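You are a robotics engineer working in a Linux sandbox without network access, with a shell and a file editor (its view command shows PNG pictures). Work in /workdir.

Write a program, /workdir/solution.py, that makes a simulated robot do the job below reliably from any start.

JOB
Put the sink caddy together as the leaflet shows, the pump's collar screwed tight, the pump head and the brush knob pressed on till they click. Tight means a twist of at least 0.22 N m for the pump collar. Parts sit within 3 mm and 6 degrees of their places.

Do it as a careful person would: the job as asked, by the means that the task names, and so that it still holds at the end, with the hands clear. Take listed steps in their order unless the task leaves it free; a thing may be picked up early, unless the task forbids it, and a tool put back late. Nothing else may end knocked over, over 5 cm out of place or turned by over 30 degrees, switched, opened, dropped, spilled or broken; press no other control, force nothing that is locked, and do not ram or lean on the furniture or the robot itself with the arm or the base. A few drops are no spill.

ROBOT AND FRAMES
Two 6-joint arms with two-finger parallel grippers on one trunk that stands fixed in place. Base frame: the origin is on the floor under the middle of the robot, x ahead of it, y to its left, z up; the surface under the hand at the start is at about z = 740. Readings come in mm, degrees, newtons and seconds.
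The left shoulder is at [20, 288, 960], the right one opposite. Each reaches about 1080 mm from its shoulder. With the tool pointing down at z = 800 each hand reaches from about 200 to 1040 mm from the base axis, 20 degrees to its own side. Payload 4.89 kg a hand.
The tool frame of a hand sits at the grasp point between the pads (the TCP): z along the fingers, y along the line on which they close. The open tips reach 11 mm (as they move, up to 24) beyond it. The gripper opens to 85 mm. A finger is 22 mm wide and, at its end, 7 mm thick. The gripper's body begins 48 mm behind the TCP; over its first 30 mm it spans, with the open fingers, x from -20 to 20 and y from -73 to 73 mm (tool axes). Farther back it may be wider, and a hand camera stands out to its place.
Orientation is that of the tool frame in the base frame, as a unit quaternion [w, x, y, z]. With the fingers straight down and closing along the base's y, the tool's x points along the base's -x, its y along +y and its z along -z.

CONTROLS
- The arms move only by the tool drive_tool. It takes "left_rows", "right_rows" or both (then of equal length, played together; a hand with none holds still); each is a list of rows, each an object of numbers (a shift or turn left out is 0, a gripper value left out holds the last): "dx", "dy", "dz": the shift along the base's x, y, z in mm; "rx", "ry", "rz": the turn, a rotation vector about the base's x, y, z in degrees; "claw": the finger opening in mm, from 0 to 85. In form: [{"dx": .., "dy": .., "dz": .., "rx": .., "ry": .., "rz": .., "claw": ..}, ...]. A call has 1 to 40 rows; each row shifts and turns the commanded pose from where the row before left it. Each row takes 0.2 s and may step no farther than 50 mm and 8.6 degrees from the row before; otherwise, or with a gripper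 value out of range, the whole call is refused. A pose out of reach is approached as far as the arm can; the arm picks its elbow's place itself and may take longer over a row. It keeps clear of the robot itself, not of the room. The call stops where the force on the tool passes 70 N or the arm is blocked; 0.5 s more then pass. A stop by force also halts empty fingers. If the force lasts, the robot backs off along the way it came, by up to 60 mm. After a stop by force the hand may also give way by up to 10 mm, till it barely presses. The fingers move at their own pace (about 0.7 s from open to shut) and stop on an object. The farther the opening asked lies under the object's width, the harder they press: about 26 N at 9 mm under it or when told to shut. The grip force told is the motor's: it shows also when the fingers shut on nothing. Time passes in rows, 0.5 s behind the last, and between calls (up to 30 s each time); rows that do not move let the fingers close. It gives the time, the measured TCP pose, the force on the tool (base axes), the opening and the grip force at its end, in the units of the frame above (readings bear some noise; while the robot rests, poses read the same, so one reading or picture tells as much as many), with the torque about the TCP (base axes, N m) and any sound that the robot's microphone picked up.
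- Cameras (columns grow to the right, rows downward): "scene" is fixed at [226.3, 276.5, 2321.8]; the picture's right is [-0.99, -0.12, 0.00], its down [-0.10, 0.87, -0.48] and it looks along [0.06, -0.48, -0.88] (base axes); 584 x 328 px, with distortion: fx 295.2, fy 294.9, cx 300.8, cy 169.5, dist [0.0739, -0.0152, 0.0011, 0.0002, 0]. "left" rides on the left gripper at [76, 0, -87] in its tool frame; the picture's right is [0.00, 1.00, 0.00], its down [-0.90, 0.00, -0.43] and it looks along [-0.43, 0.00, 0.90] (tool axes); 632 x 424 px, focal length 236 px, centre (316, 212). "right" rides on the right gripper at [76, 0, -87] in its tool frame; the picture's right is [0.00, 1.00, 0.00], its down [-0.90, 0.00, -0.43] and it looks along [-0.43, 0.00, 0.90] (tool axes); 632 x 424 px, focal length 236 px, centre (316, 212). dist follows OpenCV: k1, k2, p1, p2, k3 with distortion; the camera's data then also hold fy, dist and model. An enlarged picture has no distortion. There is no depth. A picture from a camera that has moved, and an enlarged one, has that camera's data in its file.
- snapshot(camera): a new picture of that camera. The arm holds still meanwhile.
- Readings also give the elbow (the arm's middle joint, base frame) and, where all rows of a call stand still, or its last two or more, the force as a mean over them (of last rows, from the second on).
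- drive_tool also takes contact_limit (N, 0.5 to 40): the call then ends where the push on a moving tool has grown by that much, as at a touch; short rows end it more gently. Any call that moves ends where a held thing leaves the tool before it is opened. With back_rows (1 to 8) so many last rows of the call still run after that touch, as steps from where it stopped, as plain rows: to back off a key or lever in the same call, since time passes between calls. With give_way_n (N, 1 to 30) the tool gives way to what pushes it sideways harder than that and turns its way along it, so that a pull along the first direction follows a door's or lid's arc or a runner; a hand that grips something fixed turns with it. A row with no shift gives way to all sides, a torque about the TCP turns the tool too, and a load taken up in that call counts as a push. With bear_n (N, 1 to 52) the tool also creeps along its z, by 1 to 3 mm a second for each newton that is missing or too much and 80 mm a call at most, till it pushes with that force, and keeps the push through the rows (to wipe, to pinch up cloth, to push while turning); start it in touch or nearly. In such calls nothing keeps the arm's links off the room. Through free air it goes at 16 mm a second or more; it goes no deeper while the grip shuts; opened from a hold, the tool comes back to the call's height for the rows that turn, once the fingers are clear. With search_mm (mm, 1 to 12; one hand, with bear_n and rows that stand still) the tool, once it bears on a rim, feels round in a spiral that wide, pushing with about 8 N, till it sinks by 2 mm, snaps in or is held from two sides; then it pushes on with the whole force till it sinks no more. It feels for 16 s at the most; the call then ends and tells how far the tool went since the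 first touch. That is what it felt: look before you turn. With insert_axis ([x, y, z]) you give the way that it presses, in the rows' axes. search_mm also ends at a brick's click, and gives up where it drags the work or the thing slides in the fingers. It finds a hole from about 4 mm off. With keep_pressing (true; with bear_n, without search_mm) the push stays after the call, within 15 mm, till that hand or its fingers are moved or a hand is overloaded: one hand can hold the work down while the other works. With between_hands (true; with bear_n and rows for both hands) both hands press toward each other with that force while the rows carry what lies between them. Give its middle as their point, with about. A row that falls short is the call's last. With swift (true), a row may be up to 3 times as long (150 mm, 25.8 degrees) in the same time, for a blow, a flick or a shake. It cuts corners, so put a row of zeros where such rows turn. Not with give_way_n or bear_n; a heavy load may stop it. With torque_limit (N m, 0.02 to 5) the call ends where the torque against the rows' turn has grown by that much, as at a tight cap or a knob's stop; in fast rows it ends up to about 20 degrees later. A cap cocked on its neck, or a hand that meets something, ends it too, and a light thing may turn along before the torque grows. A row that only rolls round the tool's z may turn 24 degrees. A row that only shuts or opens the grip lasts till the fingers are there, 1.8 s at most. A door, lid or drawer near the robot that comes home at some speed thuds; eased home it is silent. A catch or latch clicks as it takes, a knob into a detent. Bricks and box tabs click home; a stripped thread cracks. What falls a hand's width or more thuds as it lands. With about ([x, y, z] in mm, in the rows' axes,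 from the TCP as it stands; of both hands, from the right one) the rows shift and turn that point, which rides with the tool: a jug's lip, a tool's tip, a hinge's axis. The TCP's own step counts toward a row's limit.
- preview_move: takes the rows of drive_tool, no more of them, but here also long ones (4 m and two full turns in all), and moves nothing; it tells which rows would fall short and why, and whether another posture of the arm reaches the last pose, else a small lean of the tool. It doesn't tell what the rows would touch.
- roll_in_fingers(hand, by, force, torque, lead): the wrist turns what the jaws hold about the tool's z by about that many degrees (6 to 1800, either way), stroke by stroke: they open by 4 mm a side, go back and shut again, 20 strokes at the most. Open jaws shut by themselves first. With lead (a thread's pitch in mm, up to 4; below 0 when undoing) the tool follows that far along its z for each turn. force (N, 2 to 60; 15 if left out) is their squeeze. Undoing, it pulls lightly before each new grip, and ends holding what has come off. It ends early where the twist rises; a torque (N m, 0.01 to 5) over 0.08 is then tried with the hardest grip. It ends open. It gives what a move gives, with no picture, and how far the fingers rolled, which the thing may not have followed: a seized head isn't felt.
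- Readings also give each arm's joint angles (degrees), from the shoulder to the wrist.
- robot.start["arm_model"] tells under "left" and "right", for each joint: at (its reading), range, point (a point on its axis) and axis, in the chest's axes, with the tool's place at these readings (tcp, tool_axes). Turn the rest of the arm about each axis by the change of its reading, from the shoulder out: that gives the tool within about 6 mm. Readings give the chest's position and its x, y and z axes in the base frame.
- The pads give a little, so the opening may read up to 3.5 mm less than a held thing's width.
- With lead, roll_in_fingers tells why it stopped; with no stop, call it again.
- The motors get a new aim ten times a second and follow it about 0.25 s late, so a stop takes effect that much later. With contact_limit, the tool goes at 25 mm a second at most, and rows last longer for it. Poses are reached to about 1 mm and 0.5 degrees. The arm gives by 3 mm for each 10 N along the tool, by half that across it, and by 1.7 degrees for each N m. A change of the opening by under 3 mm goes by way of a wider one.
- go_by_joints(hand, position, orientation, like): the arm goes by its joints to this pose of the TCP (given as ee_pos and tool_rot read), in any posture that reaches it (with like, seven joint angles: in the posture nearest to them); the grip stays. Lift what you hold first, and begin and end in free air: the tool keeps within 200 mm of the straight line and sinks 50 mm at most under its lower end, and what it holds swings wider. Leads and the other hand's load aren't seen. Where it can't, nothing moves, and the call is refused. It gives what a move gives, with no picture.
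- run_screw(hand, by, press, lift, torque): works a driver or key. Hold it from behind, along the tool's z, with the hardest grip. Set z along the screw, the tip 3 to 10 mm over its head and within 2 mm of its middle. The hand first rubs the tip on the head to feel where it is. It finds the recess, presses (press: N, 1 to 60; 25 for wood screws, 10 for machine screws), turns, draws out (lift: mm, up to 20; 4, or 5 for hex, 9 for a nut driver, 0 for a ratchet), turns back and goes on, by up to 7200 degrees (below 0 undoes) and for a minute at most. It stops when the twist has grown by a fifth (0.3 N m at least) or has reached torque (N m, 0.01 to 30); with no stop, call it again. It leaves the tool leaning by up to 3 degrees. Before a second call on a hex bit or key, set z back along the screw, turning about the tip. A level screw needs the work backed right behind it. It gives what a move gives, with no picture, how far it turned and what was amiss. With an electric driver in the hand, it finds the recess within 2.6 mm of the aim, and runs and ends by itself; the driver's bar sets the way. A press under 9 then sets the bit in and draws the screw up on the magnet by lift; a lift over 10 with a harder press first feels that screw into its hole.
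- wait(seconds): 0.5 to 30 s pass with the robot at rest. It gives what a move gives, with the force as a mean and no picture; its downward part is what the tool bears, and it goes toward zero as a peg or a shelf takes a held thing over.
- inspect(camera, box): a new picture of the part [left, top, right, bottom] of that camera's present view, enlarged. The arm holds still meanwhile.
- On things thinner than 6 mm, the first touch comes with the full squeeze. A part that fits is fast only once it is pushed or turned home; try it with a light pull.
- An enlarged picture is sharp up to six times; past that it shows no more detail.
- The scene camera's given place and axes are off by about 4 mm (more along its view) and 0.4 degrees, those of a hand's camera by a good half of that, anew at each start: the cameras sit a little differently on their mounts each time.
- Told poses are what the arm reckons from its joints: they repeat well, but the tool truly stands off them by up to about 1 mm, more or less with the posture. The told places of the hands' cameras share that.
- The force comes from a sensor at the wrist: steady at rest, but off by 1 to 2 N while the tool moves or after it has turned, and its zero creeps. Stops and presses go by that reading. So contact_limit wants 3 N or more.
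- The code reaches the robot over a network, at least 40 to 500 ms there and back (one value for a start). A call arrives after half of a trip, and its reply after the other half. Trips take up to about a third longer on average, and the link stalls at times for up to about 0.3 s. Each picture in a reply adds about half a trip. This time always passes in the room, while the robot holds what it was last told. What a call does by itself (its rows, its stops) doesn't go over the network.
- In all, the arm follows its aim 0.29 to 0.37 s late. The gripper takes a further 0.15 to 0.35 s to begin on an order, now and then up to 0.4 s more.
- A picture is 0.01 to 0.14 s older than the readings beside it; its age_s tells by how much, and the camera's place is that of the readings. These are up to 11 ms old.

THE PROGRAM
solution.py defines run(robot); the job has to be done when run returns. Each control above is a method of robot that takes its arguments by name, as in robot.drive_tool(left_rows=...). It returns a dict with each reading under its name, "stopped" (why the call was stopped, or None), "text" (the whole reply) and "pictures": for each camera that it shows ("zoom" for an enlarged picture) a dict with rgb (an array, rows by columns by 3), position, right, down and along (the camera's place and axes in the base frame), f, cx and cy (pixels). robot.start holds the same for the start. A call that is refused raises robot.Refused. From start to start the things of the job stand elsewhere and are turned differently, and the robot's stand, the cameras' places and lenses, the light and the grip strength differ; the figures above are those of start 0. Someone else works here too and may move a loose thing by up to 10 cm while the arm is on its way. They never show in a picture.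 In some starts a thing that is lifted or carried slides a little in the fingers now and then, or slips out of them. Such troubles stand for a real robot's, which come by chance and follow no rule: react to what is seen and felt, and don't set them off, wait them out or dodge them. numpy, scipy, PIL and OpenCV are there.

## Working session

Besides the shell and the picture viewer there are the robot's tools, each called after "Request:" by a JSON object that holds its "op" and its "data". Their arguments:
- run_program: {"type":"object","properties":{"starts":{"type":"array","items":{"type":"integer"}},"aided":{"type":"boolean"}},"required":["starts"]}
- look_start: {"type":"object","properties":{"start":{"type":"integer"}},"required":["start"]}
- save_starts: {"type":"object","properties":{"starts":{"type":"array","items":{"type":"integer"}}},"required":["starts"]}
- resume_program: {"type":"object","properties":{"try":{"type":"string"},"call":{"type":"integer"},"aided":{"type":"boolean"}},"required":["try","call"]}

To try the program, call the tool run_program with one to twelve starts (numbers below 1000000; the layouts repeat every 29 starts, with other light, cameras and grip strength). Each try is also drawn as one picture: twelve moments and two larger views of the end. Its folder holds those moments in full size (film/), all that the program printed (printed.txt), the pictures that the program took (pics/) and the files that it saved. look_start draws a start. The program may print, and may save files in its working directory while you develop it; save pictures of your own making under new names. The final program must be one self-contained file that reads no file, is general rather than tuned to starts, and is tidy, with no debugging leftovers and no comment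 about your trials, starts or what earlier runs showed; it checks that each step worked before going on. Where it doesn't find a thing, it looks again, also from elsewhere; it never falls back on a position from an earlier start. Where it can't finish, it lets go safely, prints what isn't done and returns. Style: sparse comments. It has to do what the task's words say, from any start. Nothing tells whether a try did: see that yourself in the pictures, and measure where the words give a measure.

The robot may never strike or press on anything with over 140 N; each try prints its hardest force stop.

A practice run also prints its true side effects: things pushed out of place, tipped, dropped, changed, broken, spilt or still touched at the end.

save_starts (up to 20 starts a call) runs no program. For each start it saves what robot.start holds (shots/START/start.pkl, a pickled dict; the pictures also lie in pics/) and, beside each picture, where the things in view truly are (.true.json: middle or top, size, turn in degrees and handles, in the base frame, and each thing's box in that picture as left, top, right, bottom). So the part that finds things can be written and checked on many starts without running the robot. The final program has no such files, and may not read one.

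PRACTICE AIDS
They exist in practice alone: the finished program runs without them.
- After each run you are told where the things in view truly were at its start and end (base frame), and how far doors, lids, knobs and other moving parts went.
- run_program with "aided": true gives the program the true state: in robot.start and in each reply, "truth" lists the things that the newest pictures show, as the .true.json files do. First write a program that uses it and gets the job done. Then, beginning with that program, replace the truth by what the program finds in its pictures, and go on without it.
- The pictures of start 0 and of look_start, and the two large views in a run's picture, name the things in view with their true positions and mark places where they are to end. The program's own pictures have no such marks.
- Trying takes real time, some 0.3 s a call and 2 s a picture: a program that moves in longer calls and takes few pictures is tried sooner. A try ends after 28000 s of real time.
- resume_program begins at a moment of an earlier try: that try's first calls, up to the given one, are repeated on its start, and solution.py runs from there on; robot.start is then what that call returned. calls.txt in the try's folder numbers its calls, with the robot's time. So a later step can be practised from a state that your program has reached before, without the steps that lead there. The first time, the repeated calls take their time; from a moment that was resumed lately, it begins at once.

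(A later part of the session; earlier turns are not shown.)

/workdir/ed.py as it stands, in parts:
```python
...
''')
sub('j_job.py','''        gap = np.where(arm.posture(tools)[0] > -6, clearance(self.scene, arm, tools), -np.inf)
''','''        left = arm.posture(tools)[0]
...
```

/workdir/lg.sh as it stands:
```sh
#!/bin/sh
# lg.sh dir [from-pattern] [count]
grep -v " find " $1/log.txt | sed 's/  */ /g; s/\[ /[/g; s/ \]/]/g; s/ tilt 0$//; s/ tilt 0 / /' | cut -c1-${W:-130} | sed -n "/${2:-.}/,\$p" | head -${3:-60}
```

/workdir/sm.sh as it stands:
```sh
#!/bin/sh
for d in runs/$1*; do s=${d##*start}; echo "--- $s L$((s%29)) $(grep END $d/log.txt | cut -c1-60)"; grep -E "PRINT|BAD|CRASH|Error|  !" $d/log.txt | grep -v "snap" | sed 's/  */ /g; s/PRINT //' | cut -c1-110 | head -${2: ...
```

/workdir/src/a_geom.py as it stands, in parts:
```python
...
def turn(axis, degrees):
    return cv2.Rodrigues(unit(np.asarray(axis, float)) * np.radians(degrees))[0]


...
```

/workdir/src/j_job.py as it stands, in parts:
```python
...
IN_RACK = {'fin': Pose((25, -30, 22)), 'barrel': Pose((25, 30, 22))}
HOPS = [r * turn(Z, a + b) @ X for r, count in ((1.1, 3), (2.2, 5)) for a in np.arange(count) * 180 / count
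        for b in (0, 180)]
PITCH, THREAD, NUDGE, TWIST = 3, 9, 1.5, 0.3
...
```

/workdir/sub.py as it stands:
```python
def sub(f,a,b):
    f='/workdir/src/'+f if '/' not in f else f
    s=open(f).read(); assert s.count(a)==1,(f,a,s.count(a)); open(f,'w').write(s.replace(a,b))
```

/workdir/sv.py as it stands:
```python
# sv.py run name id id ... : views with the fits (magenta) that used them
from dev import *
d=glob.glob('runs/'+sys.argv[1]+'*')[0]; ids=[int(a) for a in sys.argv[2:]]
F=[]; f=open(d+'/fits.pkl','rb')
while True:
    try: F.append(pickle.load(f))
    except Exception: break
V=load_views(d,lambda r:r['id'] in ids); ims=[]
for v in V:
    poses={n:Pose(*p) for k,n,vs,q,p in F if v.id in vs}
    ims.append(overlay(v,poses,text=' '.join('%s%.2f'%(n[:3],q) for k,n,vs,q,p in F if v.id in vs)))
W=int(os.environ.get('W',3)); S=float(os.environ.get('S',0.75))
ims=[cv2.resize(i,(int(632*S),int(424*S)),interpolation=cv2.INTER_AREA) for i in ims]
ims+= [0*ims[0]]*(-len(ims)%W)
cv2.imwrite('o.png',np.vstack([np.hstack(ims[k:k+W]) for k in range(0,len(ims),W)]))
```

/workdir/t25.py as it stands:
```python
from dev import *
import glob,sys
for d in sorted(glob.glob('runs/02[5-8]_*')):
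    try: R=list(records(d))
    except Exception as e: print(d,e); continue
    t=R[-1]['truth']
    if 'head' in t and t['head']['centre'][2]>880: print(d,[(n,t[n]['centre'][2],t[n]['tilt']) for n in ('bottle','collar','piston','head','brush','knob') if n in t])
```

Request:
{"op": "run_program", "data": {"starts": [174,175,176,177,178,185,187,190,196,202], "aided": true}}

```text
start 174: the program ran to its end; ended at 1055 s after 478 calls; force stops 0; side effects: none; picture: runs/032_start174/film.png
truly, at the start (base frame, mm): sink caddy middle [678.0, -229.0, 756.0], turned -104.0 degrees; drain grid middle [834.0, -408.0, 756.0], turned -70.0 degrees; sponge fin middle [817.0, 22.0, 799.0], turned -81.0 degrees; brush cup middle [875.0, -80.0, 758.0], turned -35.0 degrees; brush head middle [667.0, -421.0, 769.0], turned 61.0 degrees; soap bottle middle [655.0, -28.0, 794.0], turned 29.0 degrees; neck seal middle [953.0, 32.0, 744.0], turned -110.0 degrees; pump barrel middle [884.0, 32.0, 814.0], turned -81.0 degrees; pump spring middle [640.0, 125.0, 757.0], turned -82.0 degrees; pump piston middle [877.0, 175.0, 765.0], turned -44.0 degrees; brush knob middle [923.0, -238.0, 763.0], turned 117.0 degrees; pump collar middle [693.0, 106.0, 754.0], turned -39.0 degrees; pump head middle [784.0, -232.0, 751.0], turned 176.0 degrees; cracked seal middle [700.0, 370.0, 745.0], turned -90.0 degrees; new seal middle [700.0, 460.0, 745.0], turned -90.0 degrees; parts rack middle [850.0, 52.0, 770.0], turned -81.0 degrees
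truly, at the end (base frame, mm): sink caddy middle [678.0, -229.0, 756.0], turned -104.0 degrees; drain grid middle [661.0, -299.0, 767.0], turned -105.0 degrees; sponge fin middle [661.0, -299.0, 791.0], turned -104.0 degrees; brush cup middle [681.0, -217.0, 769.0], turned -6.0 degrees; brush head middle [680.0, -217.0, 784.0], turned 102.0 degrees; soap bottle middle [699.0, -148.0, 805.0], turned -16.0 degrees; neck seal middle [699.0, -148.0, 863.0], turned -69.0 degrees; pump barrel middle [699.0, -148.0, 819.0], turned -102.0 degrees; pump spring middle [700.0, -149.0, 839.0], turned -84.0 degrees; pump piston middle [698.0, -148.0, 881.0], turned -58.0 degrees; brush knob middle [680.0, -217.0, 824.0], turned 162.0 degrees; pump collar middle [699.0, -148.0, 859.0], turned -99.0 degrees; pump head middle [683.0, -145.0, 905.0], turned -104.0 degrees; new seal middle [700.0, 460.0, 745.0], turned -90.0 degrees; cracked seal middle [700.0, 370.0, 745.0], turned -90.0 degrees

start 175: the program crashed; ended at 232 s after 117 calls; force stops 0; side effects: sc barrel is still touched; picture: runs/032_start175/film.png
truly, at the start (base frame, mm): sink caddy middle [763.0, -46.0, 756.0], turned -91.0 degrees; drain grid middle [822.0, -281.0, 756.0], turned -56.0 degrees; sponge fin middle [893.0, 118.0, 799.0], turned -84.0 degrees; brush cup middle [692.0, -244.0, 758.0], turned -110.0 degrees; brush head middle [661.0, 7.0, 769.0], turned -82.0 degrees; soap bottle middle [875.0, 31.0, 794.0], turned 158.0 degrees; neck seal middle [902.0, 276.0, 744.0], turned 42.0 degrees; pump barrel middle [960.0, 125.0, 814.0], turned -84.0 degrees; pump spring middle [765.0, 132.0, 757.0], turned -141.0 degrees; pump piston middle [963.0, 29.0, 765.0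], turned 131.0 degrees; brush knob middle [911.0, -159.0, 763.0], turned -58.0 degrees; pump collar middle [845.0, 325.0, 754.0], turned -84.0 degrees; pump head middle [771.0, 238.0, 751.0], turned -2.0 degrees; cracked seal middle [700.0, 470.0, 745.0], turned -90.0 degrees; new seal middle [700.0, 560.0, 745.0], turned -90.0 degrees; scrap tray middle [860.0, 500.0, 752.0], turned -90.0 degrees
truly, at the end (base frame, mm): sink caddy middle [763.0, -46.0, 756.0], turned -91.0 degrees; drain grid middle [822.0, -281.0, 756.0], turned -56.0 degrees; sponge fin middle [893.0, 118.0, 799.0], turned -84.0 degrees; brush cup middle [692.0, -244.0, 758.0], turned -110.0 degrees; brush head middle [661.0, 7.0, 769.0], turned -82.0 degrees; soap bottle middle [765.0, 37.0, 805.0], turned 178.0 degrees; neck seal middle [764.0, 38.0, 863.0], turned 26.0 degrees; pump barrel middle [765.0, 38.0, 868.0], turned -84.0 degrees; pump spring middle [765.0, 132.0, 757.0], turned -141.0 degrees; pump piston middle [963.0, 29.0, 765.0], turned 131.0 degrees; brush knob middle [911.0, -159.0, 763.0], turned -58.0 degrees; pump collar middle [845.0, 325.0, 754.0], turned -84.0 degrees; pump head middle [771.0, 238.0, 751.0], turned -2.0 degrees; parts rack middle [928.0, 147.0, 770.0], turned -84.0 degrees; leaflet middle [1120.0, 25.0, 873.0], turned -90.0 degrees
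Traceback (most recent call last):
  File "solution.py", line 1780, in run
    try: _run(robot)
         ~~~~^^^^^^^
  File "solution.py", line 1691, in run
    job.assemble()
    ~~~~~~~~~~~~^^
  File "solution.py", line 1682, in assemble
    if self.work(True):
       ~~~~~~~~~^^^^^^
  File "solution.py", line 1670, in work
    if self.advance(name):
       ~~~~~~~~~~~~^^^^^^
  File "solution.py", line 1733, in g
    r=f(*a,**k)
  File "solution.py", line 1644, in advance
    return not other and self.carry(name, self.seat) and self.check(name)
                         ~~~~~~~~~~^^^^^^^^^^^^^^^^^
  File "solution.py", line 1605, in carry
    self.insert(name, goal.part[grasp], goal.drop[grasp])
    ~~~~~~~~~~~^^^^^^^^^^^^^^^^^^^^^^^^^^^^^^^^^^^^^^^^^^
  File "solution.py", line 1467, in insert
    self.lower(target + drop * Z, step.entry - drop, slack, 0 if drop else 1.5)
    ~~~~~~~~~~^^^^^^^^^^^^^^^^^^^^^^^^^^^^^^^^^^^^^^^^^^^^^^^^^^^^^^^^^^^^^^^^^
  File "solution.py", line 1421, in lower
    lowest, centre, hops = left, shift, [np.zeros(3)] + HOPS * (entry > 0)
                                                        ~~~~~^~~~~~~~~~~~~
TypeError: can't multiply sequence by non-int of type 'numpy.bool'

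start 176: the program ran to its end; ended at 1319 s after 510 calls; force stops 0; side effects: none; picture: runs/032_start176/film.png
truly, at the start (base frame, mm): sink caddy middle [780.0, -40.0, 756.0], turned -90.0 degrees; drain grid middle [843.0, -327.0, 756.0], turned 165.0 degrees; sponge fin middle [901.0, 94.0, 799.0], turned -74.0 degrees; brush cup middle [788.0, -229.0, 758.0], turned -175.0 degrees; brush head middle [952.0, -316.0, 769.0], turned 53.0 degrees; soap bottle middle [728.0, 264.0, 794.0], turned -75.0 degrees; neck seal middle [816.0, 179.0, 744.0], turned 22.0 degrees; pump barrel middle [908.0, 145.0, 772.0], turned 113.0 degrees; pump spring middle [687.0, -59.0, 757.0], turned -37.0 degrees; pump piston middle [751.0, 116.0, 765.0], turned 10.0 degrees; brush knob middle [881.0, -122.0, 763.0], turned 39.0 degrees; pump collar middle [653.0, 5.0, 754.0], turned -82.0 degrees; pump head middle [641.0, -180.0, 751.0], turned -107.0 degrees; cracked seal middle [700.0, 470.0, 745.0], turned -90.0 degrees
truly, at the end (base frame, mm): sink caddy middle [780.0, -40.0, 756.0], turned -90.0 degrees; drain grid middle [843.0, -327.0, 756.0], turned 165.0 degrees; sponge fin middle [706.0, 231.0, 743.0], turned -172.0 degrees; brush cup middle [788.0, -229.0, 758.0], turned -175.0 degrees; brush head middle [952.0, -316.0, 769.0], turned 53.0 degrees; soap bottle middle [780.0, 42.0, 805.0], turned -90.0 degrees; neck seal middle [780.0, 42.0, 863.0], turned 22.0 degrees; pump barrel middle [780.0, 42.0, 819.0], turned 70.0 degrees; pump spring middle [663.0, 112.0, 746.0], turned 45.0 degrees; pump piston middle [751.0, 116.0, 765.0], turned 10.0 degrees; brush knob middle [881.0, -122.0, 763.0], turned 39.0 degrees; pump collar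 middle [653.0, 5.0, 754.0], turned -82.0 degrees; pump head middle [641.0, -180.0, 751.0], turned -107.0 degrees; cracked seal middle [700.0, 470.0, 745.0], turned -90.0 degrees

start 177: the program ran to its end; ended at 1425 s after 563 calls; force stops 0; side effects: none; picture: runs/032_start177/film.png
truly, at the start (base frame, mm): sink caddy middle [742.0, -135.0, 756.0], turned -86.0 degrees; drain grid middle [690.0, -323.0, 756.0], turned 108.0 degrees; sponge fin middle [871.0, 44.0, 799.0], turned -93.0 degrees; brush cup middle [912.0, -228.0, 758.0], turned 149.0 degrees; brush head middle [928.0, -312.0, 769.0], turned -70.0 degrees; soap bottle middle [939.0, -91.0, 794.0], turned -57.0 degrees; neck seal middle [632.0, -40.0, 744.0], turned 3.0 degrees; pump barrel middle [949.0, 105.0, 772.0], turned 52.0 degrees; pump spring middle [791.0, 163.0, 757.0], turned 11.0 degrees; pump piston middle [820.0, 118.0, 765.0], turned -26.0 degrees; brush knob middle [920.0, -394.0, 763.0], turned -1.0 degrees; pump collar middle [672.0, 199.0, 754.0], turned 61.0 degrees; pump head middle [771.0, 259.0, 751.0], turned 1.0 degrees; cracked seal middle [700.0, 370.0, 745.0], turned -90.0 degrees; new seal middle [700.0, 460.0, 745.0], turned -90.0 degrees; scrap tray middle [860.0, 400.0, 752.0], turned -90.0 degrees
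truly, at the end (base frame, mm): sink caddy middle [742.0, -135.0, 756.0], turned -86.0 degrees; drain grid middle [747.0, -208.0, 767.0], turned 95.0 degrees; sponge fin middle [747.0, -209.0, 791.0], turned -85.0 degrees; brush cup middle [741.0, -123.0, 769.0], turned -135.0 degrees; brush head middle [741.0, -123.0, 784.0], turned -5.0 degrees; soap bottle middle [735.0, -52.0, 805.0], turned -87.0 degrees; neck seal middle [735.0, -52.0, 863.0], turned 0.0 degrees; pump barrel middle [735.0, -52.0, 819.0], turned 11.0 degrees; pump spring middle [736.0, -53.0, 839.0], turned -21.0 degrees; pump piston middle [734.0, -52.0, 881.0], turned -46.0 degrees; brush knob middle [741.0, -123.0, 824.0], turned 61.0 degrees; pump collar middle [735.0, -52.0, 859.0], turned 35.0 degrees; pump head middle [720.0, -53.0, 906.0], turned -86.0 degrees; new seal middle [700.0, 460.0, 745.0], turned -90.0 degrees; cracked seal middle [700.0, 370.0, 745.0], turned -90.0 degrees

start 178: the program crashed; ended at 343 s after 127 calls; force stops 0; side effects: sc barrel is still touched; picture: runs/032_start178/film.png
truly, at the start (base frame, mm): sink caddy middle [717.0, 27.0, 756.0], turned 175.0 degrees; drain grid middle [676.0, -140.0, 756.0], turned -25.0 degrees; sponge fin middle [786.0, 277.0, 799.0], turned -95.0 degrees; brush cup middle [716.0, 167.0, 758.0], turned 170.0 degrees; brush head middle [942.0, -31.0, 769.0], turned -71.0 degrees; soap bottle middle [711.0, 433.0, 794.0], turned -71.0 degrees; neck seal middle [877.0, -18.0, 744.0], turned -66.0 degrees; pump barrel middle [831.0, 335.0, 772.0], turned -115.0 degrees; pump piston middle [658.0, 265.0, 765.0], turned 78.0 degrees; brush knob middle [915.0, -108.0, 763.0], turned -98.0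 degrees; pump collar middle [792.0, 183.0, 754.0], turned 3.0 degrees; pump head middle [616.0, 368.0, 751.0], turned -97.0 degrees; cracked seal middle [700.0, 570.0, 745.0], turned -90.0 degrees; new seal middle [700.0, 660.0, 745.0], turned -90.0 degrees; scrap tray middle [860.0, 600.0, 752.0], turned -90.0 degrees; parts rack middle [826.0, 299.0, 770.0], turned -95.0 degrees
truly, at the end (base frame, mm): sink caddy middle [717.0, 27.0, 756.0], turned 175.0 degrees; drain grid middle [676.0, -140.0, 756.0], turned -25.0 degrees; sponge fin middle [786.0, 277.0, 799.0], turned -95.0 degrees; brush cup middle [716.0, 167.0, 758.0], turned 170.0 degrees; brush head middle [942.0, -31.0, 769.0], turned -71.0 degrees; soap bottle middle [799.0, 19.0, 805.0], turned -95.0 degrees; neck seal middle [799.0, 19.0, 863.0], turned -65.0 degrees; pump barrel middle [799.0, 19.0, 867.0], turned 11.0 degrees; pump spring middle [950.0, 197.0, 757.0], turned -137.0 degrees; pump piston middle [658.0, 265.0, 765.0], turned 78.0 degrees; brush knob middle [915.0, -108.0, 763.0], turned -98.0 degrees; pump collar middle [792.0, 183.0, 754.0], turned 3.0 degrees; pump head middle [616.0, 368.0, 751.0], turned -97.0 degrees; parts rack middle [826.0, 299.0, 770.0], turned -95.0 degrees; leaflet middle [1109.0, -49.0, 873.0], turned -90.0 degrees
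Traceback (most recent call last):
  File "solution.py", line 1780, in run
    try: _run(robot)
         ~~~~^^^^^^^
  File "solution.py", line 1691, in run
    job.assemble()
    ~~~~~~~~~~~~^^
  File "solution.py", line 1682, in assemble
    if self.work(True):
       ~~~~~~~~~^^^^^^
  File "solution.py", line 1670, in work
    if self.advance(name):
       ~~~~~~~~~~~~^^^^^^
  File "solution.py", line 1733, in g
    r=f(*a,**k)
  File "solution.py", line 1644, in advance
    return not other and self.carry(name, self.seat) and self.check(name)
                         ~~~~~~~~~~^^^^^^^^^^^^^^^^^
  File "solution.py", line 1605, in carry
    self.insert(name, goal.part[grasp], goal.drop[grasp])
    ~~~~~~~~~~~^^^^^^^^^^^^^^^^^^^^^^^^^^^^^^^^^^^^^^^^^^
  File "solution.py", line 1467, in insert
    self.lower(target + drop * Z, step.entry - drop, slack, 0 if drop else 1.5)
    ~~~~~~~~~~^^^^^^^^^^^^^^^^^^^^^^^^^^^^^^^^^^^^^^^^^^^^^^^^^^^^^^^^^^^^^^^^^
  File "solution.py", line 1421, in lower
    lowest, centre, hops = left, shift, [np.zeros(3)] + HOPS * (entry > 0)
                                                        ~~~~~^~~~~~~~~~~~~
TypeError: can't multiply sequence by non-int of type 'numpy.bool'

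start 185: the program ran to its end; ended at 1201 s after 522 calls; force stops 0; side effects: none; picture: runs/032_start185/film.png
truly, at the start (base frame, mm): sink caddy middle [813.0, -79.0, 756.0], turned -102.0 degrees; drain grid middle [642.0, -184.0, 756.0], turned 85.0 degrees; sponge fin middle [857.0, 94.0, 799.0], turned -90.0 degrees; brush cup middle [797.0, -266.0, 758.0], turned -23.0 degrees; brush head middle [967.0, -177.0, 769.0], turned 174.0 degrees; soap bottle middle [954.0, -67.0, 794.0], turned -30.0 degrees; neck seal middle [676.0, 128.0, 744.0], turned -4.0 degrees; pump barrel middle [925.0, 94.0, 814.0], turned -90.0 degrees; pump spring middle [815.0, 186.0, 757.0], turned -118.0 degrees; pump piston middle [637.0, 122.0, 746.0], turned 99.0 degrees; brush knob middle [660.0, -29.0, 763.0], turned -138.0 degrees; pump collar middle [631.0, 187.0, 754.0], turned -130.0 degrees; pump head middle [703.0, 78.0, 751.0], turned -90.0 degrees; cracked seal middle [700.0, 420.0, 745.0], turned -90.0 degrees; new seal middle [700.0, 510.0, 745.0], turned -90.0 degrees; parts rack middle [895.0, 119.0, 770.0], turned -90.0 degrees
truly, at the end (base frame, mm): sink caddy middle [813.0, -79.0, 756.0], turned -102.0 degrees; drain grid middle [798.0, -150.0, 767.0], turned 78.0 degrees; sponge fin middle [797.0, -150.0, 791.0], turned -102.0 degrees; brush cup middle [816.0, -67.0, 769.0], turned 22.0 degrees; brush head middle [816.0, -65.0, 784.0], turned -160.0 degrees; soap bottle middle [830.0, 2.0, 805.0], turned -104.0 degrees; neck seal middle [830.0, 2.0, 863.0], turned -37.0 degrees; pump barrel middle [830.0, 2.0, 819.0], turned -97.0 degrees; pump spring middle [830.0, 3.0, 839.0], turned -131.0 degrees; pump piston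 middle [830.0, 2.0, 881.0], turned 126.0 degrees; brush knob middle [816.0, -65.0, 824.0], turned -108.0 degrees; pump collar middle [830.0, 2.0, 859.0], turned -142.0 degrees; pump head middle [817.0, 5.0, 906.0], turned -102.0 degrees; cracked seal middle [700.0, 420.0, 745.0], turned -90.0 degrees; new seal middle [700.0, 510.0, 745.0], turned -90.0 degrees

start 187: the program crashed; ended at 378 s after 190 calls; force stops 0; side effects: sc barrel is still touched; picture: runs/032_start187/film.png
truly, at the start (base frame, mm): sink caddy middle [799.0, -138.0, 756.0], turned -90.0 degrees; drain grid middle [866.0, -360.0, 756.0], turned 117.0 degrees; sponge fin middle [839.0, 71.0, 799.0], turned -85.0 degrees; brush cup middle [922.0, -145.0, 758.0], turned 31.0 degrees; brush head middle [720.0, -314.0, 769.0], turned 20.0 degrees; soap bottle middle [726.0, 251.0, 794.0], turned 23.0 degrees; neck seal middle [758.0, 53.0, 744.0], turned 46.0 degrees; pump barrel middle [952.0, 181.0, 749.0], turned 84.0 degrees; pump spring middle [675.0, 39.0, 757.0], turned -59.0 degrees; pump piston middle [657.0, -74.0, 765.0], turned -129.0 degrees; brush knob middle [635.0, -235.0, 763.0], turned 2.0 degrees; pump collar middle [669.0, -163.0, 754.0], turned -95.0 degrees; pump head middle [684.0, 149.0, 751.0], turned 5.0 degrees; cracked seal middle [700.0, 370.0, 745.0], turned -90.0 degrees; new seal middle [700.0, 460.0, 745.0], turned -90.0 degrees; scrap tray middle [860.0, 400.0, 752.0], turned -90.0 degrees
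truly, at the end (base frame, mm): sink caddy middle [799.0, -138.0, 756.0], turned -90.0 degrees; drain grid middle [866.0, -360.0, 756.0], turned 117.0 degrees; sponge fin middle [839.0, 71.0, 799.0], turned -85.0 degrees; brush cup middle [922.0, -145.0, 758.0], turned 31.0 degrees; brush head middle [720.0, -314.0, 769.0], turned 20.0 degrees; soap bottle middle [799.0, -56.0, 805.0], turned 0.0 degrees; neck seal middle [799.0, -56.0, 863.0], turned 45.0 degrees; pump barrel middle [799.0, -57.0, 868.0], turned -164.0 degrees; pump spring middle [675.0, 39.0, 757.0], turned -59.0 degrees; pump piston middle [657.0, -74.0, 765.0], turned -129.0 degrees; brush knob middle [635.0, -235.0, 763.0], turned 2.0 degrees; pump collar middle [669.0, -163.0, 754.0], turned -95.0 degrees; pump head middle [684.0, 149.0, 751.0], turned 5.0 degrees; parts rack middle [875.0, 99.0, 770.0], turned -85.0 degrees; leaflet middle [1079.0, -142.0, 873.0], turned -89.0 degrees
Traceback (most recent call last):
  File "solution.py", line 1780, in run
    try: _run(robot)
         ~~~~^^^^^^^
  File "solution.py", line 1691, in run
    job.assemble()
    ~~~~~~~~~~~~^^
  File "solution.py", line 1682, in assemble
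    if self.work(True):
       ~~~~~~~~~^^^^^^
  File "solution.py", line 1670, in work
    if self.advance(name):
       ~~~~~~~~~~~~^^^^^^
  File "solution.py", line 1733, in g
    r=f(*a,**k)
  File "solution.py", line 1644, in advance
    return not other and self.carry(name, self.seat) and self.check(name)
                         ~~~~~~~~~~^^^^^^^^^^^^^^^^^
  File "solution.py", line 1605, in carry
    self.insert(name, goal.part[grasp], goal.drop[grasp])
    ~~~~~~~~~~~^^^^^^^^^^^^^^^^^^^^^^^^^^^^^^^^^^^^^^^^^^
  File "solution.py", line 1467, in insert
    self.lower(target + drop * Z, step.entry - drop, slack, 0 if drop else 1.5)
    ~~~~~~~~~~^^^^^^^^^^^^^^^^^^^^^^^^^^^^^^^^^^^^^^^^^^^^^^^^^^^^^^^^^^^^^^^^^
  File "solution.py", line 1421, in lower
    lowest, centre, hops = left, shift, [np.zeros(3)] + HOPS * (entry > 0)
                                                        ~~~~~^~~~~~~~~~~~~
TypeError: can't multiply sequence by non-int of type 'numpy.bool'

start 190: the program crashed; ended at 280 s after 128 calls; force stops 0; side effects: sc barrel is still touched; picture: runs/032_start190/film.png
truly, at the start (base frame, mm): sink caddy middle [867.0, -254.0, 756.0], turned -69.0 degrees; drain grid middle [731.0, -256.0, 756.0], turned 85.0 degrees; sponge fin middle [808.0, -38.0, 799.0], turned -84.0 degrees; brush cup middle [685.0, -117.0, 758.0], turned 24.0 degrees; brush head middle [846.0, -438.0, 769.0], turned -22.0 degrees; soap bottle middle [673.0, 120.0, 794.0], turned -113.0 degrees; neck seal middle [947.0, -13.0, 744.0], turned 121.0 degrees; pump barrel middle [875.0, -32.0, 814.0], turned -84.0 degrees; pump spring middle [628.0, 17.0, 757.0], turned 145.0 degrees; brush knob middle [916.0, -507.0, 763.0], turned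 51.0 degrees; pump collar middle [735.0, -19.0, 754.0], turned -165.0 degrees; pump head middle [810.0, 160.0, 751.0], turned -154.0 degrees; cracked seal middle [700.0, 270.0, 745.0], turned -90.0 degrees; new seal middle [700.0, 360.0, 745.0], turned -90.0 degrees
truly, at the end (base frame, mm): sink caddy middle [867.0, -254.0, 756.0], turned -69.0 degrees; drain grid middle [731.0, -256.0, 756.0], turned 85.0 degrees; sponge fin middle [808.0, -38.0, 799.0], turned -84.0 degrees; brush cup middle [685.0, -117.0, 758.0], turned 24.0 degrees; brush head middle [846.0, -438.0, 769.0], turned -22.0 degrees; soap bottle middle [837.0, -177.0, 805.0], turned -159.0 degrees; neck seal middle [835.0, -177.0, 863.0], turned 165.0 degrees; pump barrel middle [836.0, -177.0, 868.0], turned -69.0 degrees; pump spring middle [628.0, 17.0, 757.0], turned 145.0 degrees; pump piston middle [904.0, -99.0, 765.0], turned 74.0 degrees; brush knob middle [916.0, -507.0, 763.0], turned 51.0 degrees; pump collar middle [735.0, -19.0, 754.0], turned -165.0 degrees; pump head middle [810.0, 160.0, 751.0], turned -154.0 degrees; parts rack middle [843.0, -10.0, 770.0], turned -84.0 degrees; leaflet middle [1104.0, -181.0, 873.0], turned -87.0 degrees; new seal middle [700.0, 360.0, 745.0], turned -90.0 degrees
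Traceback (most recent call last):
  File "solution.py", line 1780, in run
    try: _run(robot)
         ~~~~^^^^^^^
  File "solution.py", line 1691, in run
    job.assemble()
    ~~~~~~~~~~~~^^
  File "solution.py", line 1682, in assemble
    if self.work(True):
       ~~~~~~~~~^^^^^^
  File "solution.py", line 1670, in work
    if self.advance(name):
       ~~~~~~~~~~~~^^^^^^
  File "solution.py", line 1733, in g
    r=f(*a,**k)
  File "solution.py", line 1644, in advance
    return not other and self.carry(name, self.seat) and self.check(name)
                         ~~~~~~~~~~^^^^^^^^^^^^^^^^^
  File "solution.py", line 1605, in carry
    self.insert(name, goal.part[grasp], goal.drop[grasp])
    ~~~~~~~~~~~^^^^^^^^^^^^^^^^^^^^^^^^^^^^^^^^^^^^^^^^^^
  File "solution.py", line 1467, in insert
    self.lower(target + drop * Z, step.entry - drop, slack, 0 if drop else 1.5)
    ~~~~~~~~~~^^^^^^^^^^^^^^^^^^^^^^^^^^^^^^^^^^^^^^^^^^^^^^^^^^^^^^^^^^^^^^^^^
  File "solution.py", line 1421, in lower
    lowest, centre, hops = left, shift, [np.zeros(3)] + HOPS * (entry > 0)
                                                        ~~~~~^~~~~~~~~~~~~
TypeError: can't multiply sequence by non-int of type 'numpy.bool'

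start 196: the program ran to its end; ended at 1178 s after 483 calls; force stops 0; side effects: none; picture: runs/032_start196/film.png
truly, at the start (base frame, mm): sink caddy middle [743.0, 67.0, 756.0], turned -141.0 degrees; drain grid middle [537.0, 27.0, 756.0], turned 120.0 degrees; sponge fin middle [931.0, 164.0, 799.0], turned -138.0 degrees; brush cup middle [708.0, -226.0, 758.0], turned 145.0 degrees; brush head middle [640.0, -93.0, 769.0], turned -139.0 degrees; soap bottle middle [943.0, 372.0, 794.0], turned -7.0 degrees; neck seal middle [853.0, -40.0, 744.0], turned -4.0 degrees; pump barrel middle [977.0, 113.0, 814.0], turned -138.0 degrees; pump spring middle [966.0, 314.0, 757.0], turned -134.0 degrees; pump piston middle [712.0, 261.0, 765.0], turned 94.0 degrees; brush knob middle [604.0, 152.0, 763.0], turned 114.0 degrees; pump collar middle [715.0, 174.0, 754.0], turned 132.0 degrees; pump head middle [931.0, 8.0, 751.0], turned -1.0 degrees; cracked seal middle [1039.0, 474.0, 745.0], turned -135.0 degrees; parts rack middle [975.0, 153.0, 770.0], turned -138.0 degrees
truly, at the end (base frame, mm): sink caddy middle [743.0, 67.0, 756.0], turned -141.0 degrees; drain grid middle [686.0, 20.0, 767.0], turned 39.0 degrees; sponge fin middle [687.0, 19.0, 791.0], turned -141.0 degrees; brush cup middle [752.0, 73.0, 769.0], turned 176.0 degrees; brush head middle [752.0, 72.0, 784.0], turned -107.0 degrees; soap bottle middle [807.0, 119.0, 805.0], turned -53.0 degrees; neck seal middle [807.0, 119.0, 863.0], turned 8.0 degrees; pump spring middle [807.0, 119.0, 839.0], turned -156.0 degrees; pump piston middle [807.0, 119.0, 881.0], turned 79.0 degrees; brush knob middle [752.0, 72.0, 824.0], turned 129.0 degrees; pump collar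 middle [807.0, 119.0, 859.0], turned 90.0 degrees; pump head middle [799.0, 130.0, 906.0], turned -141.0 degrees

start 202: the program ran to its end; ended at 1099 s after 480 calls; force stops 0; side effects: none; picture: runs/032_start202/film.png
truly, at the start (base frame, mm): sink caddy middle [710.0, 72.0, 756.0], turned -130.0 degrees; drain grid middle [535.0, -73.0, 756.0], turned 5.0 degrees; sponge fin middle [873.0, 214.0, 799.0], turned -144.0 degrees; brush cup middle [629.0, -189.0, 758.0], turned -131.0 degrees; brush head middle [762.0, -63.0, 769.0], turned 0.0 degrees; soap bottle middle [1010.0, 275.0, 794.0], turned -93.0 degrees; neck seal middle [590.0, 77.0, 744.0], turned -9.0 degrees; pump barrel middle [914.0, 160.0, 814.0], turned -144.0 degrees; pump spring middle [854.0, 82.0, 757.0], turned 73.0 degrees; brush knob middle [824.0, -14.0, 763.0], turned -157.0 degrees; pump collar middle [902.0, 405.0, 754.0], turned -122.0 degrees; pump head middle [815.0, 271.0, 751.0], turned -103.0 degrees; parts rack middle [916.0, 199.0, 770.0], turned -144.0 degrees; leaflet middle [1005.0, -133.0, 873.0], turned -125.0 degrees
truly, at the end (base frame, mm): sink caddy middle [710.0, 72.0, 756.0], turned -130.0 degrees; drain grid middle [663.0, 17.0, 767.0], turned 50.0 degrees; sponge fin middle [663.0, 18.0, 791.0], turned -130.0 degrees; brush cup middle [718.0, 81.0, 769.0], turned -131.0 degrees; brush head middle [716.0, 81.0, 784.0], turned 3.0 degrees; soap bottle middle [763.0, 136.0, 805.0], turned -132.0 degrees; neck seal middle [763.0, 136.0, 863.0], turned -11.0 degrees; pump barrel middle [763.0, 136.0, 819.0], turned -145.0 degrees; pump piston middle [763.0, 136.0, 881.0], turned -6.0 degrees; brush knob middle [716.0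, 81.0, 824.0], turned -157.0 degrees; pump collar middle [763.0, 136.0, 859.0], turned -164.0 degrees; pump head middle [752.0, 145.0, 906.0], turned -130.0 degrees
```

```bash
cd /workdir && python - <<'E'
from sub import sub
sub('j_job.py','[np.zeros(3)] + HOPS * (entry > 0)','HOPS[:None if entry else 1]')
sub('j_job.py','''HOPS = [r * turn(Z, a + b) @ X for r, count in ((1.1, 3), (2.2, 5)) for a in np.arange(count) * 180 / count
        for b in (0, 180)]''','''HOPS = [0 * X] + [way * r * turn(Z, a) @ X for r, step in ((1.1, 60), (2.2, 36))
                  for a in range(0, 180, step) for way in (1, -1)]''')
E
./sm.sh 032 10; grep -h coil runs/032*/log.txt | awk '{printf "%s ",$3}'; echo; for s in 175 178 187 190; do grep -E "check seal|track seal|held barrel|seen bottle|track bottle|feel" runs/032_start$s/log.txt | tail -7 | sed 's/  */ /g; s/\[ /[/g'| cut -c1-120; echo; done
```

```text
--- 174 L0 478/1055 END real 1362 cpu 78 MB 258 views 137
447/995 check head BAD [-1.6 0.1 1.3]
478/1055 done
--- 175 L1 117/232 END real 279 cpu 21 MB 239 views 47
117/232 CRASH k
TypeError: can't multiply sequence by non-int of type 'numpy.bool'
--- 176 L2 510/1319 END real 1397 cpu 278 MB 255 views 232
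175/428 spring: the spring is not in the barrel
222/531 spring: the spring is not where it was
290/698 spring: the spring is not where it was
336/825 spring: the spring is not where it was
388/963 spring: the spring is not where it was
432/1084 spring: the spring is not in the barrel
506/1302 spring: the spring is not where it was
510/1319 not done: spring, piston, collar, head, cup, brush, knob, grid, fin
--- 177 L3 563/1424 END real 1641 cpu 129 MB 270 views 175
88/206 seal: the fingers missed the seal
441/1140 check brush BAD [ 0.7 2.3 -0.1]
445/1150 check brush BAD [0.4 2.3 0.2]
563/1424 done
--- 178 L4 127/342 END real 350 cpu 26 MB 250 views 49
127/342 CRASH k
TypeError: can't multiply sequence by non-int of type 'numpy.bool'
--- 185 L11 522/1201 END real 1480 cpu 104 MB 306 views 160
170/357 piston: no way to grasp the piston
522/1201 done
--- 187 L13 190/378 END real 418 cpu 30 MB 254 views 81
91/183 seal: the fingers missed the seal
190/378 CRASH k
TypeError: can't multiply sequence by non-int of type 'numpy.bool'
--- 190 L16 128/280 END real 315 cpu 21 MB 249 views 52
128/280 CRASH k
TypeError: can't multiply sequence by non-int of type 'numpy.bool'
--- 196 L22 483/1178 END real 1481 cpu 90 MB 303 views 132
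483/1178 done
--- 202 L28 480/1099 END real 1319 cpu 86 MB 306 views 137
348/789 check brush BAD [ 2. -1.8 0.4]
355/816 check brush BAD [ 2.1 -1.6 0.3]
480/1099 done
-0.11 0.42 -0.08 -0.11 -0.06 -0.10 0.67 -0.01 0.89 -0.04 0.68 -0.10 0.73 
94/182 check seal OK [-1.3 0.2 0.2]
98/189 track bottle v39,40 q0.72 [764.8 37.3 10.6] t0 y-2 err [-0.2 0.3 -0.4] tilt 0 dyaw -0
110/214 held barrel v44 q0.72 d [-0.2 -0.1 -0. ] r [-0.1 -0. 0. ] err [0.2 -0.2 0.4] tilt 0
112/219 held barrel v45 q0.76 d [-0. 0.1 -0. ] r [-0.1 0. 0. ] err [0. -0.8 0.4] tilt 0
112/219 seen bottle v45 q0.78 [-0.3 -0.1 -0. ]
115/231 feel 4 True left [0.8 0.6 35.1] F [-0.1 0.2 0.4] foot 73.7
117/232 held barrel v46 q0.75 d [0.1 -0.1 -0. ] r [-0. 0. 0.] err [0.7 -0. 0.6] tilt 0

102/259 check seal OK [-0.7 0.2 0.1]
109/288 track bottle v41,42 q0.73 [799.1 19.4 10.4] t0 y-5 err [0.1 0.4 -0.6] tilt 0 dyaw 0
121/320 held barrel v46 q0.45 d [2.3 1.2 2.7] r [-0.7 1.6 -0.6] err [-0.9 0.5 0.1] tilt 83
123/328 held barrel v47 q0.85 d [0. 0.1 0. ] r [-0. 0. -0.] err [0.5 0.8 0.8] tilt 0
123/328 seen bottle v47 q0.82 [-0.1 0.4 -0. ]
125/340 feel 4 True left [0.2 0.2 27.3] F [-0.3 0.3 0.8] foot 73.8
127/342 held barrel v48 q0.83 d [0. 0.1 0. ] r [-0. 0. -0.] err [-0. 0.4 0.6] tilt 0

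163/308 check seal OK [-0.4 -0.1 -0.1]
170/335 track bottle v73,74 q0.75 [799.1 -55.5 10.3] t0 y-1 err [0.1 0.5 -0.7] tilt 0 dyaw -1
183/360 held barrel v78 q0.53 d [0.5 -0.9 0.4] r [0.5 0.8 0.5] err [-0.7 0.6 -0.2] tilt 84
185/366 held barrel v79 q0.78 d [0. -0. -0.] r [0. 0. 0.] err [-0. 0.1 0. ] tilt 0
185/366 seen bottle v79 q0.78 [-0. 0.3 -0. ]
188/377 feel 4 True left [-0.1 -0.9 34.9] F [0.2 -0.2 -0.2] foot 73.2
190/378 held barrel v80 q0.78 d [0.1 -0.1 -0. ] r [0. 0. 0.] err [-0.1 0.8 0.6] tilt 0

103/214 check seal OK [-1.3 0.5 0.1]
109/240 track bottle v44,45 q0.67 [835.9 -177.7 10.4] t0 y22 err [-1.1 -0.7 -0.6] tilt 0 dyaw 1
122/264 held barrel v49 q0.63 d [-0.2 0.2 0.2] r [-0. -0.1 0. ] err [-0.5 -0.5 0.1] tilt 0
124/268 held barrel v50 q0.62 d [-0. 0.1 0.1] r [-0. -0. 0.] err [-0.9 -0.2 0.5] tilt 0
124/268 seen bottle v50 q0.72 [-0.3 -0.6 -0. ]
126/279 feel 4 True left [-0.2 0.5 35.2] F [0.3 0. 0.4] foot 73.7
128/280 held barrel v51 q0.72 d [0. 0. 0.] r [0. 0. -0.] err [-0.6 -0.5 0.1] tilt 0
```

```bash
cd /workdir && ./lg.sh runs/032_start176 "== spring" 64
```

```text
147/365 == spring
151/377 track spring v54,55 q0.66 [686.6 -59.2 0.] t0 y0 err [-0.4 -0.2 -0.2]
151/377 pick spring left w11 open33 cost 0.0
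154/385 seen spring v56 q0.66 [-0. -0.2 0.]
160/398 held spring v57 q0.26 d [-4.6 -0.1 6.9] r [-0.9 1.5 -2.5] err [4. -2.9 -6.8]
162/403 held spring v58 q0.38 d [0. 0. 0.] r [-0. 0. -0.] err [4.7 -1.7 -6.6] tilt 1
162/403 seen barrel v58 q0.82 [0.2 -0.1 0.]
165/410 feel 4 True left [0.3 -0.5 3.5] F [0.2 0.5 0.7] foot 124.1
175/428 track barrel v60,61 q0.80 [780.3 41.7 27.5] t0 y-30 err [0.3 -0.3 0.5]
175/428 coil -0.11 v59
175/428 PRINT spring: the spring is not in the barrel
214/501 survey 24 [0.94, 0.9]
214/501 == spring
220/525 track spring v86,87 q0.21 [901.7 37. 6.6] t93 y6 err [-0. -0.5 -0.4] tilt 90
222/531 track spring v87,88 q0.20 [901.9 37.1 6.1] t91 y12 err [0.1 -0.2 -0.2] tilt 90
222/531 PRINT spring: the spring is not where it was
258/602 survey 21 [0.94, 0.9]
258/602 == spring
264/627 track spring v110,111 q0.32 [868.3 36.1 5.5] t90 y-99 err [0.1 -0.6 -0.5] tilt 90
268/636 track fin v112,113 q0.85 [901.5 94.2 21.9] t0 y-74 err [0.5 0.2 0.2] dyaw 0
268/636 pick fin left tilt 60 w60 open82 cost 4.0
271/642 seen fin v114 q0.83 [-0.5 0.7 0.]
276/654 held fin v115 q0.80 d [-0.2 0. -1.1] r [0. 2.2 -0.2] err [0.3 -0.1 0.4] dyaw 0
278/660 held fin v116 q0.74 d [-0.1 0. -0.2] r [-0. -0. 0.] err [0. -0.1 0.] tilt 88 dyaw -74
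280/664 feel 4 True left [0.5 -0.2 3.6] F [0.1 -0.3 0.9] foot 5.0
284/672 == spring
288/693 track spring v117,118 q0.21 [868.5 35.7 4.4] t87 y-8 err [0.2 -0.9 -0.7] tilt 90
290/698 track spring v118,119 q0.26 [868.5 35.8 6.] t92 y-167 err [0.2 -0.6 -0.6] tilt 90
290/698 PRINT spring: the spring is not where it was
328/771 survey 23 [0.94, 0.9]
328/771 == spring
334/820 track spring v143,144 q0.20 [901.8 36.7 6.1] t94 y2 err [0.1 -0.4 -1.1] tilt 90
336/825 track spring v144,145 q0.22 [901.8 36.9 5.6] t91 y7 err [0. -0.5 -0.7] tilt 90
336/825 PRINT spring: the spring is not where it was
376/902 survey 24 [0.94, 0.9]
376/902 == spring
382/950 track barrel v170,171 q0.87 [780.1 41.7 27.9] t0 y-30 err [0.1 -0.3 0.9]
386/958 track spring v172,173 q0.23 [870.1 36.3 13.6] t113 y176 err [0.5 -0.6 0.9] tilt 90
388/963 track spring v173,174 q0.15 [868.9 36.7 7.1] t110 y166 err [-0.6 -2.5 -4.7] tilt 90
388/963 PRINT spring: the spring is not where it was
424/1033 survey 21 [0.94, 0.9]
424/1033 == spring
432/1084 track barrel v197,198 q0.80 [780.1 41.8 27.6] t0 y-30 err [0.1 -0.2 0.6]
432/1084 coil -0.06 v196
432/1084 PRINT spring: the spring is not in the barrel
470/1154 survey 23 [0.94, 0.9]
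470/1154 == spring
476/1203 track spring v222,223 q0.35 [868.3 36.1 5.6] t89 y-26 err [0. -0.6 -0.3] tilt 90
476/1203 pick spring left tilt 1 w11 open33 cost 2.8
479/1223 seen spring v224 q0.25 [0.2 -0.1 -0.]
485/1236 held spring v225 q0.20 d [-0.1 0.1 -0.] r [-0. -0. 0.] err [-0.2 -0.4 0.2] tilt 90
487/1246 held spring v226 q0.20 d [-0.1 -0. -0.] r [0. -0. 0.] err [0.5 -0.5 0.1] tilt 90
490/1252 feel 4 True left [0.6 0.4 1.7] F [-0.1 0. 0.6] foot 5.8
494/1260 == spring
500/1290 track barrel v227,228 q0.83 [780.2 41.8 27.5] t0 y-30 err [0.2 -0.2 0.5]
504/1298 track spring v229,230 q0.16 [651.4 123.8 5.5] t90 y-71 err [0.2 -0.1 -0.4] tilt 90
506/1302 track spring v230,231 q0.18 [651.2 123.6 6.6] t91 y144 err [0. -0.2 0.4] tilt 90
506/1302 PRINT spring: the spring is not where it was
510/1319 PRINT not done: spring, piston, collar, head, cup, brush, knob, grid, fin
510/1319 END real 1397 cpu 278 MB 255 views 232
```

```bash
cd /workdir && OMP_NUM_THREADS=1 python sv.py 032_start176 56 57 58 87 225 230; sed -i 's/02\[5-8\]_/%s_/; s/_\*.)):/_*\x27%sys.argv[1])):/' t25.py; OMP_NUM_THREADS=1 python t25.py 032 | cut -c6-200
```

```text
032_start174 [('bottle', 805.0, 0), ('collar', 859.0, 0), ('piston', 881.0, 3), ('head', 905.0, 4), ('brush', 784.0, 0), ('knob', 824.0, 0)]
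032_start177 [('bottle', 805.0, 0), ('collar', 859.0, 0), ('piston', 881.0, 3), ('head', 906.0, 2), ('brush', 784.0, 0), ('knob', 824.0, 0)]
032_start185 [('bottle', 805.0, 0), ('collar', 859.0, 0), ('piston', 881.0, 0), ('head', 906.0, 0), ('brush', 784.0, 0), ('knob', 824.0, 0)]
032_start196 [('bottle', 805.0, 0), ('collar', 859.0, 0), ('piston', 881.0, 0), ('head', 906.0, 1), ('brush', 784.0, 0), ('knob', 824.0, 0)]
032_start202 [('bottle', 805.0, 0), ('collar', 859.0, 0), ('piston', 881.0, 0), ('head', 906.0, 1), ('brush', 784.0, 0), ('knob', 824.0, 0)]
```

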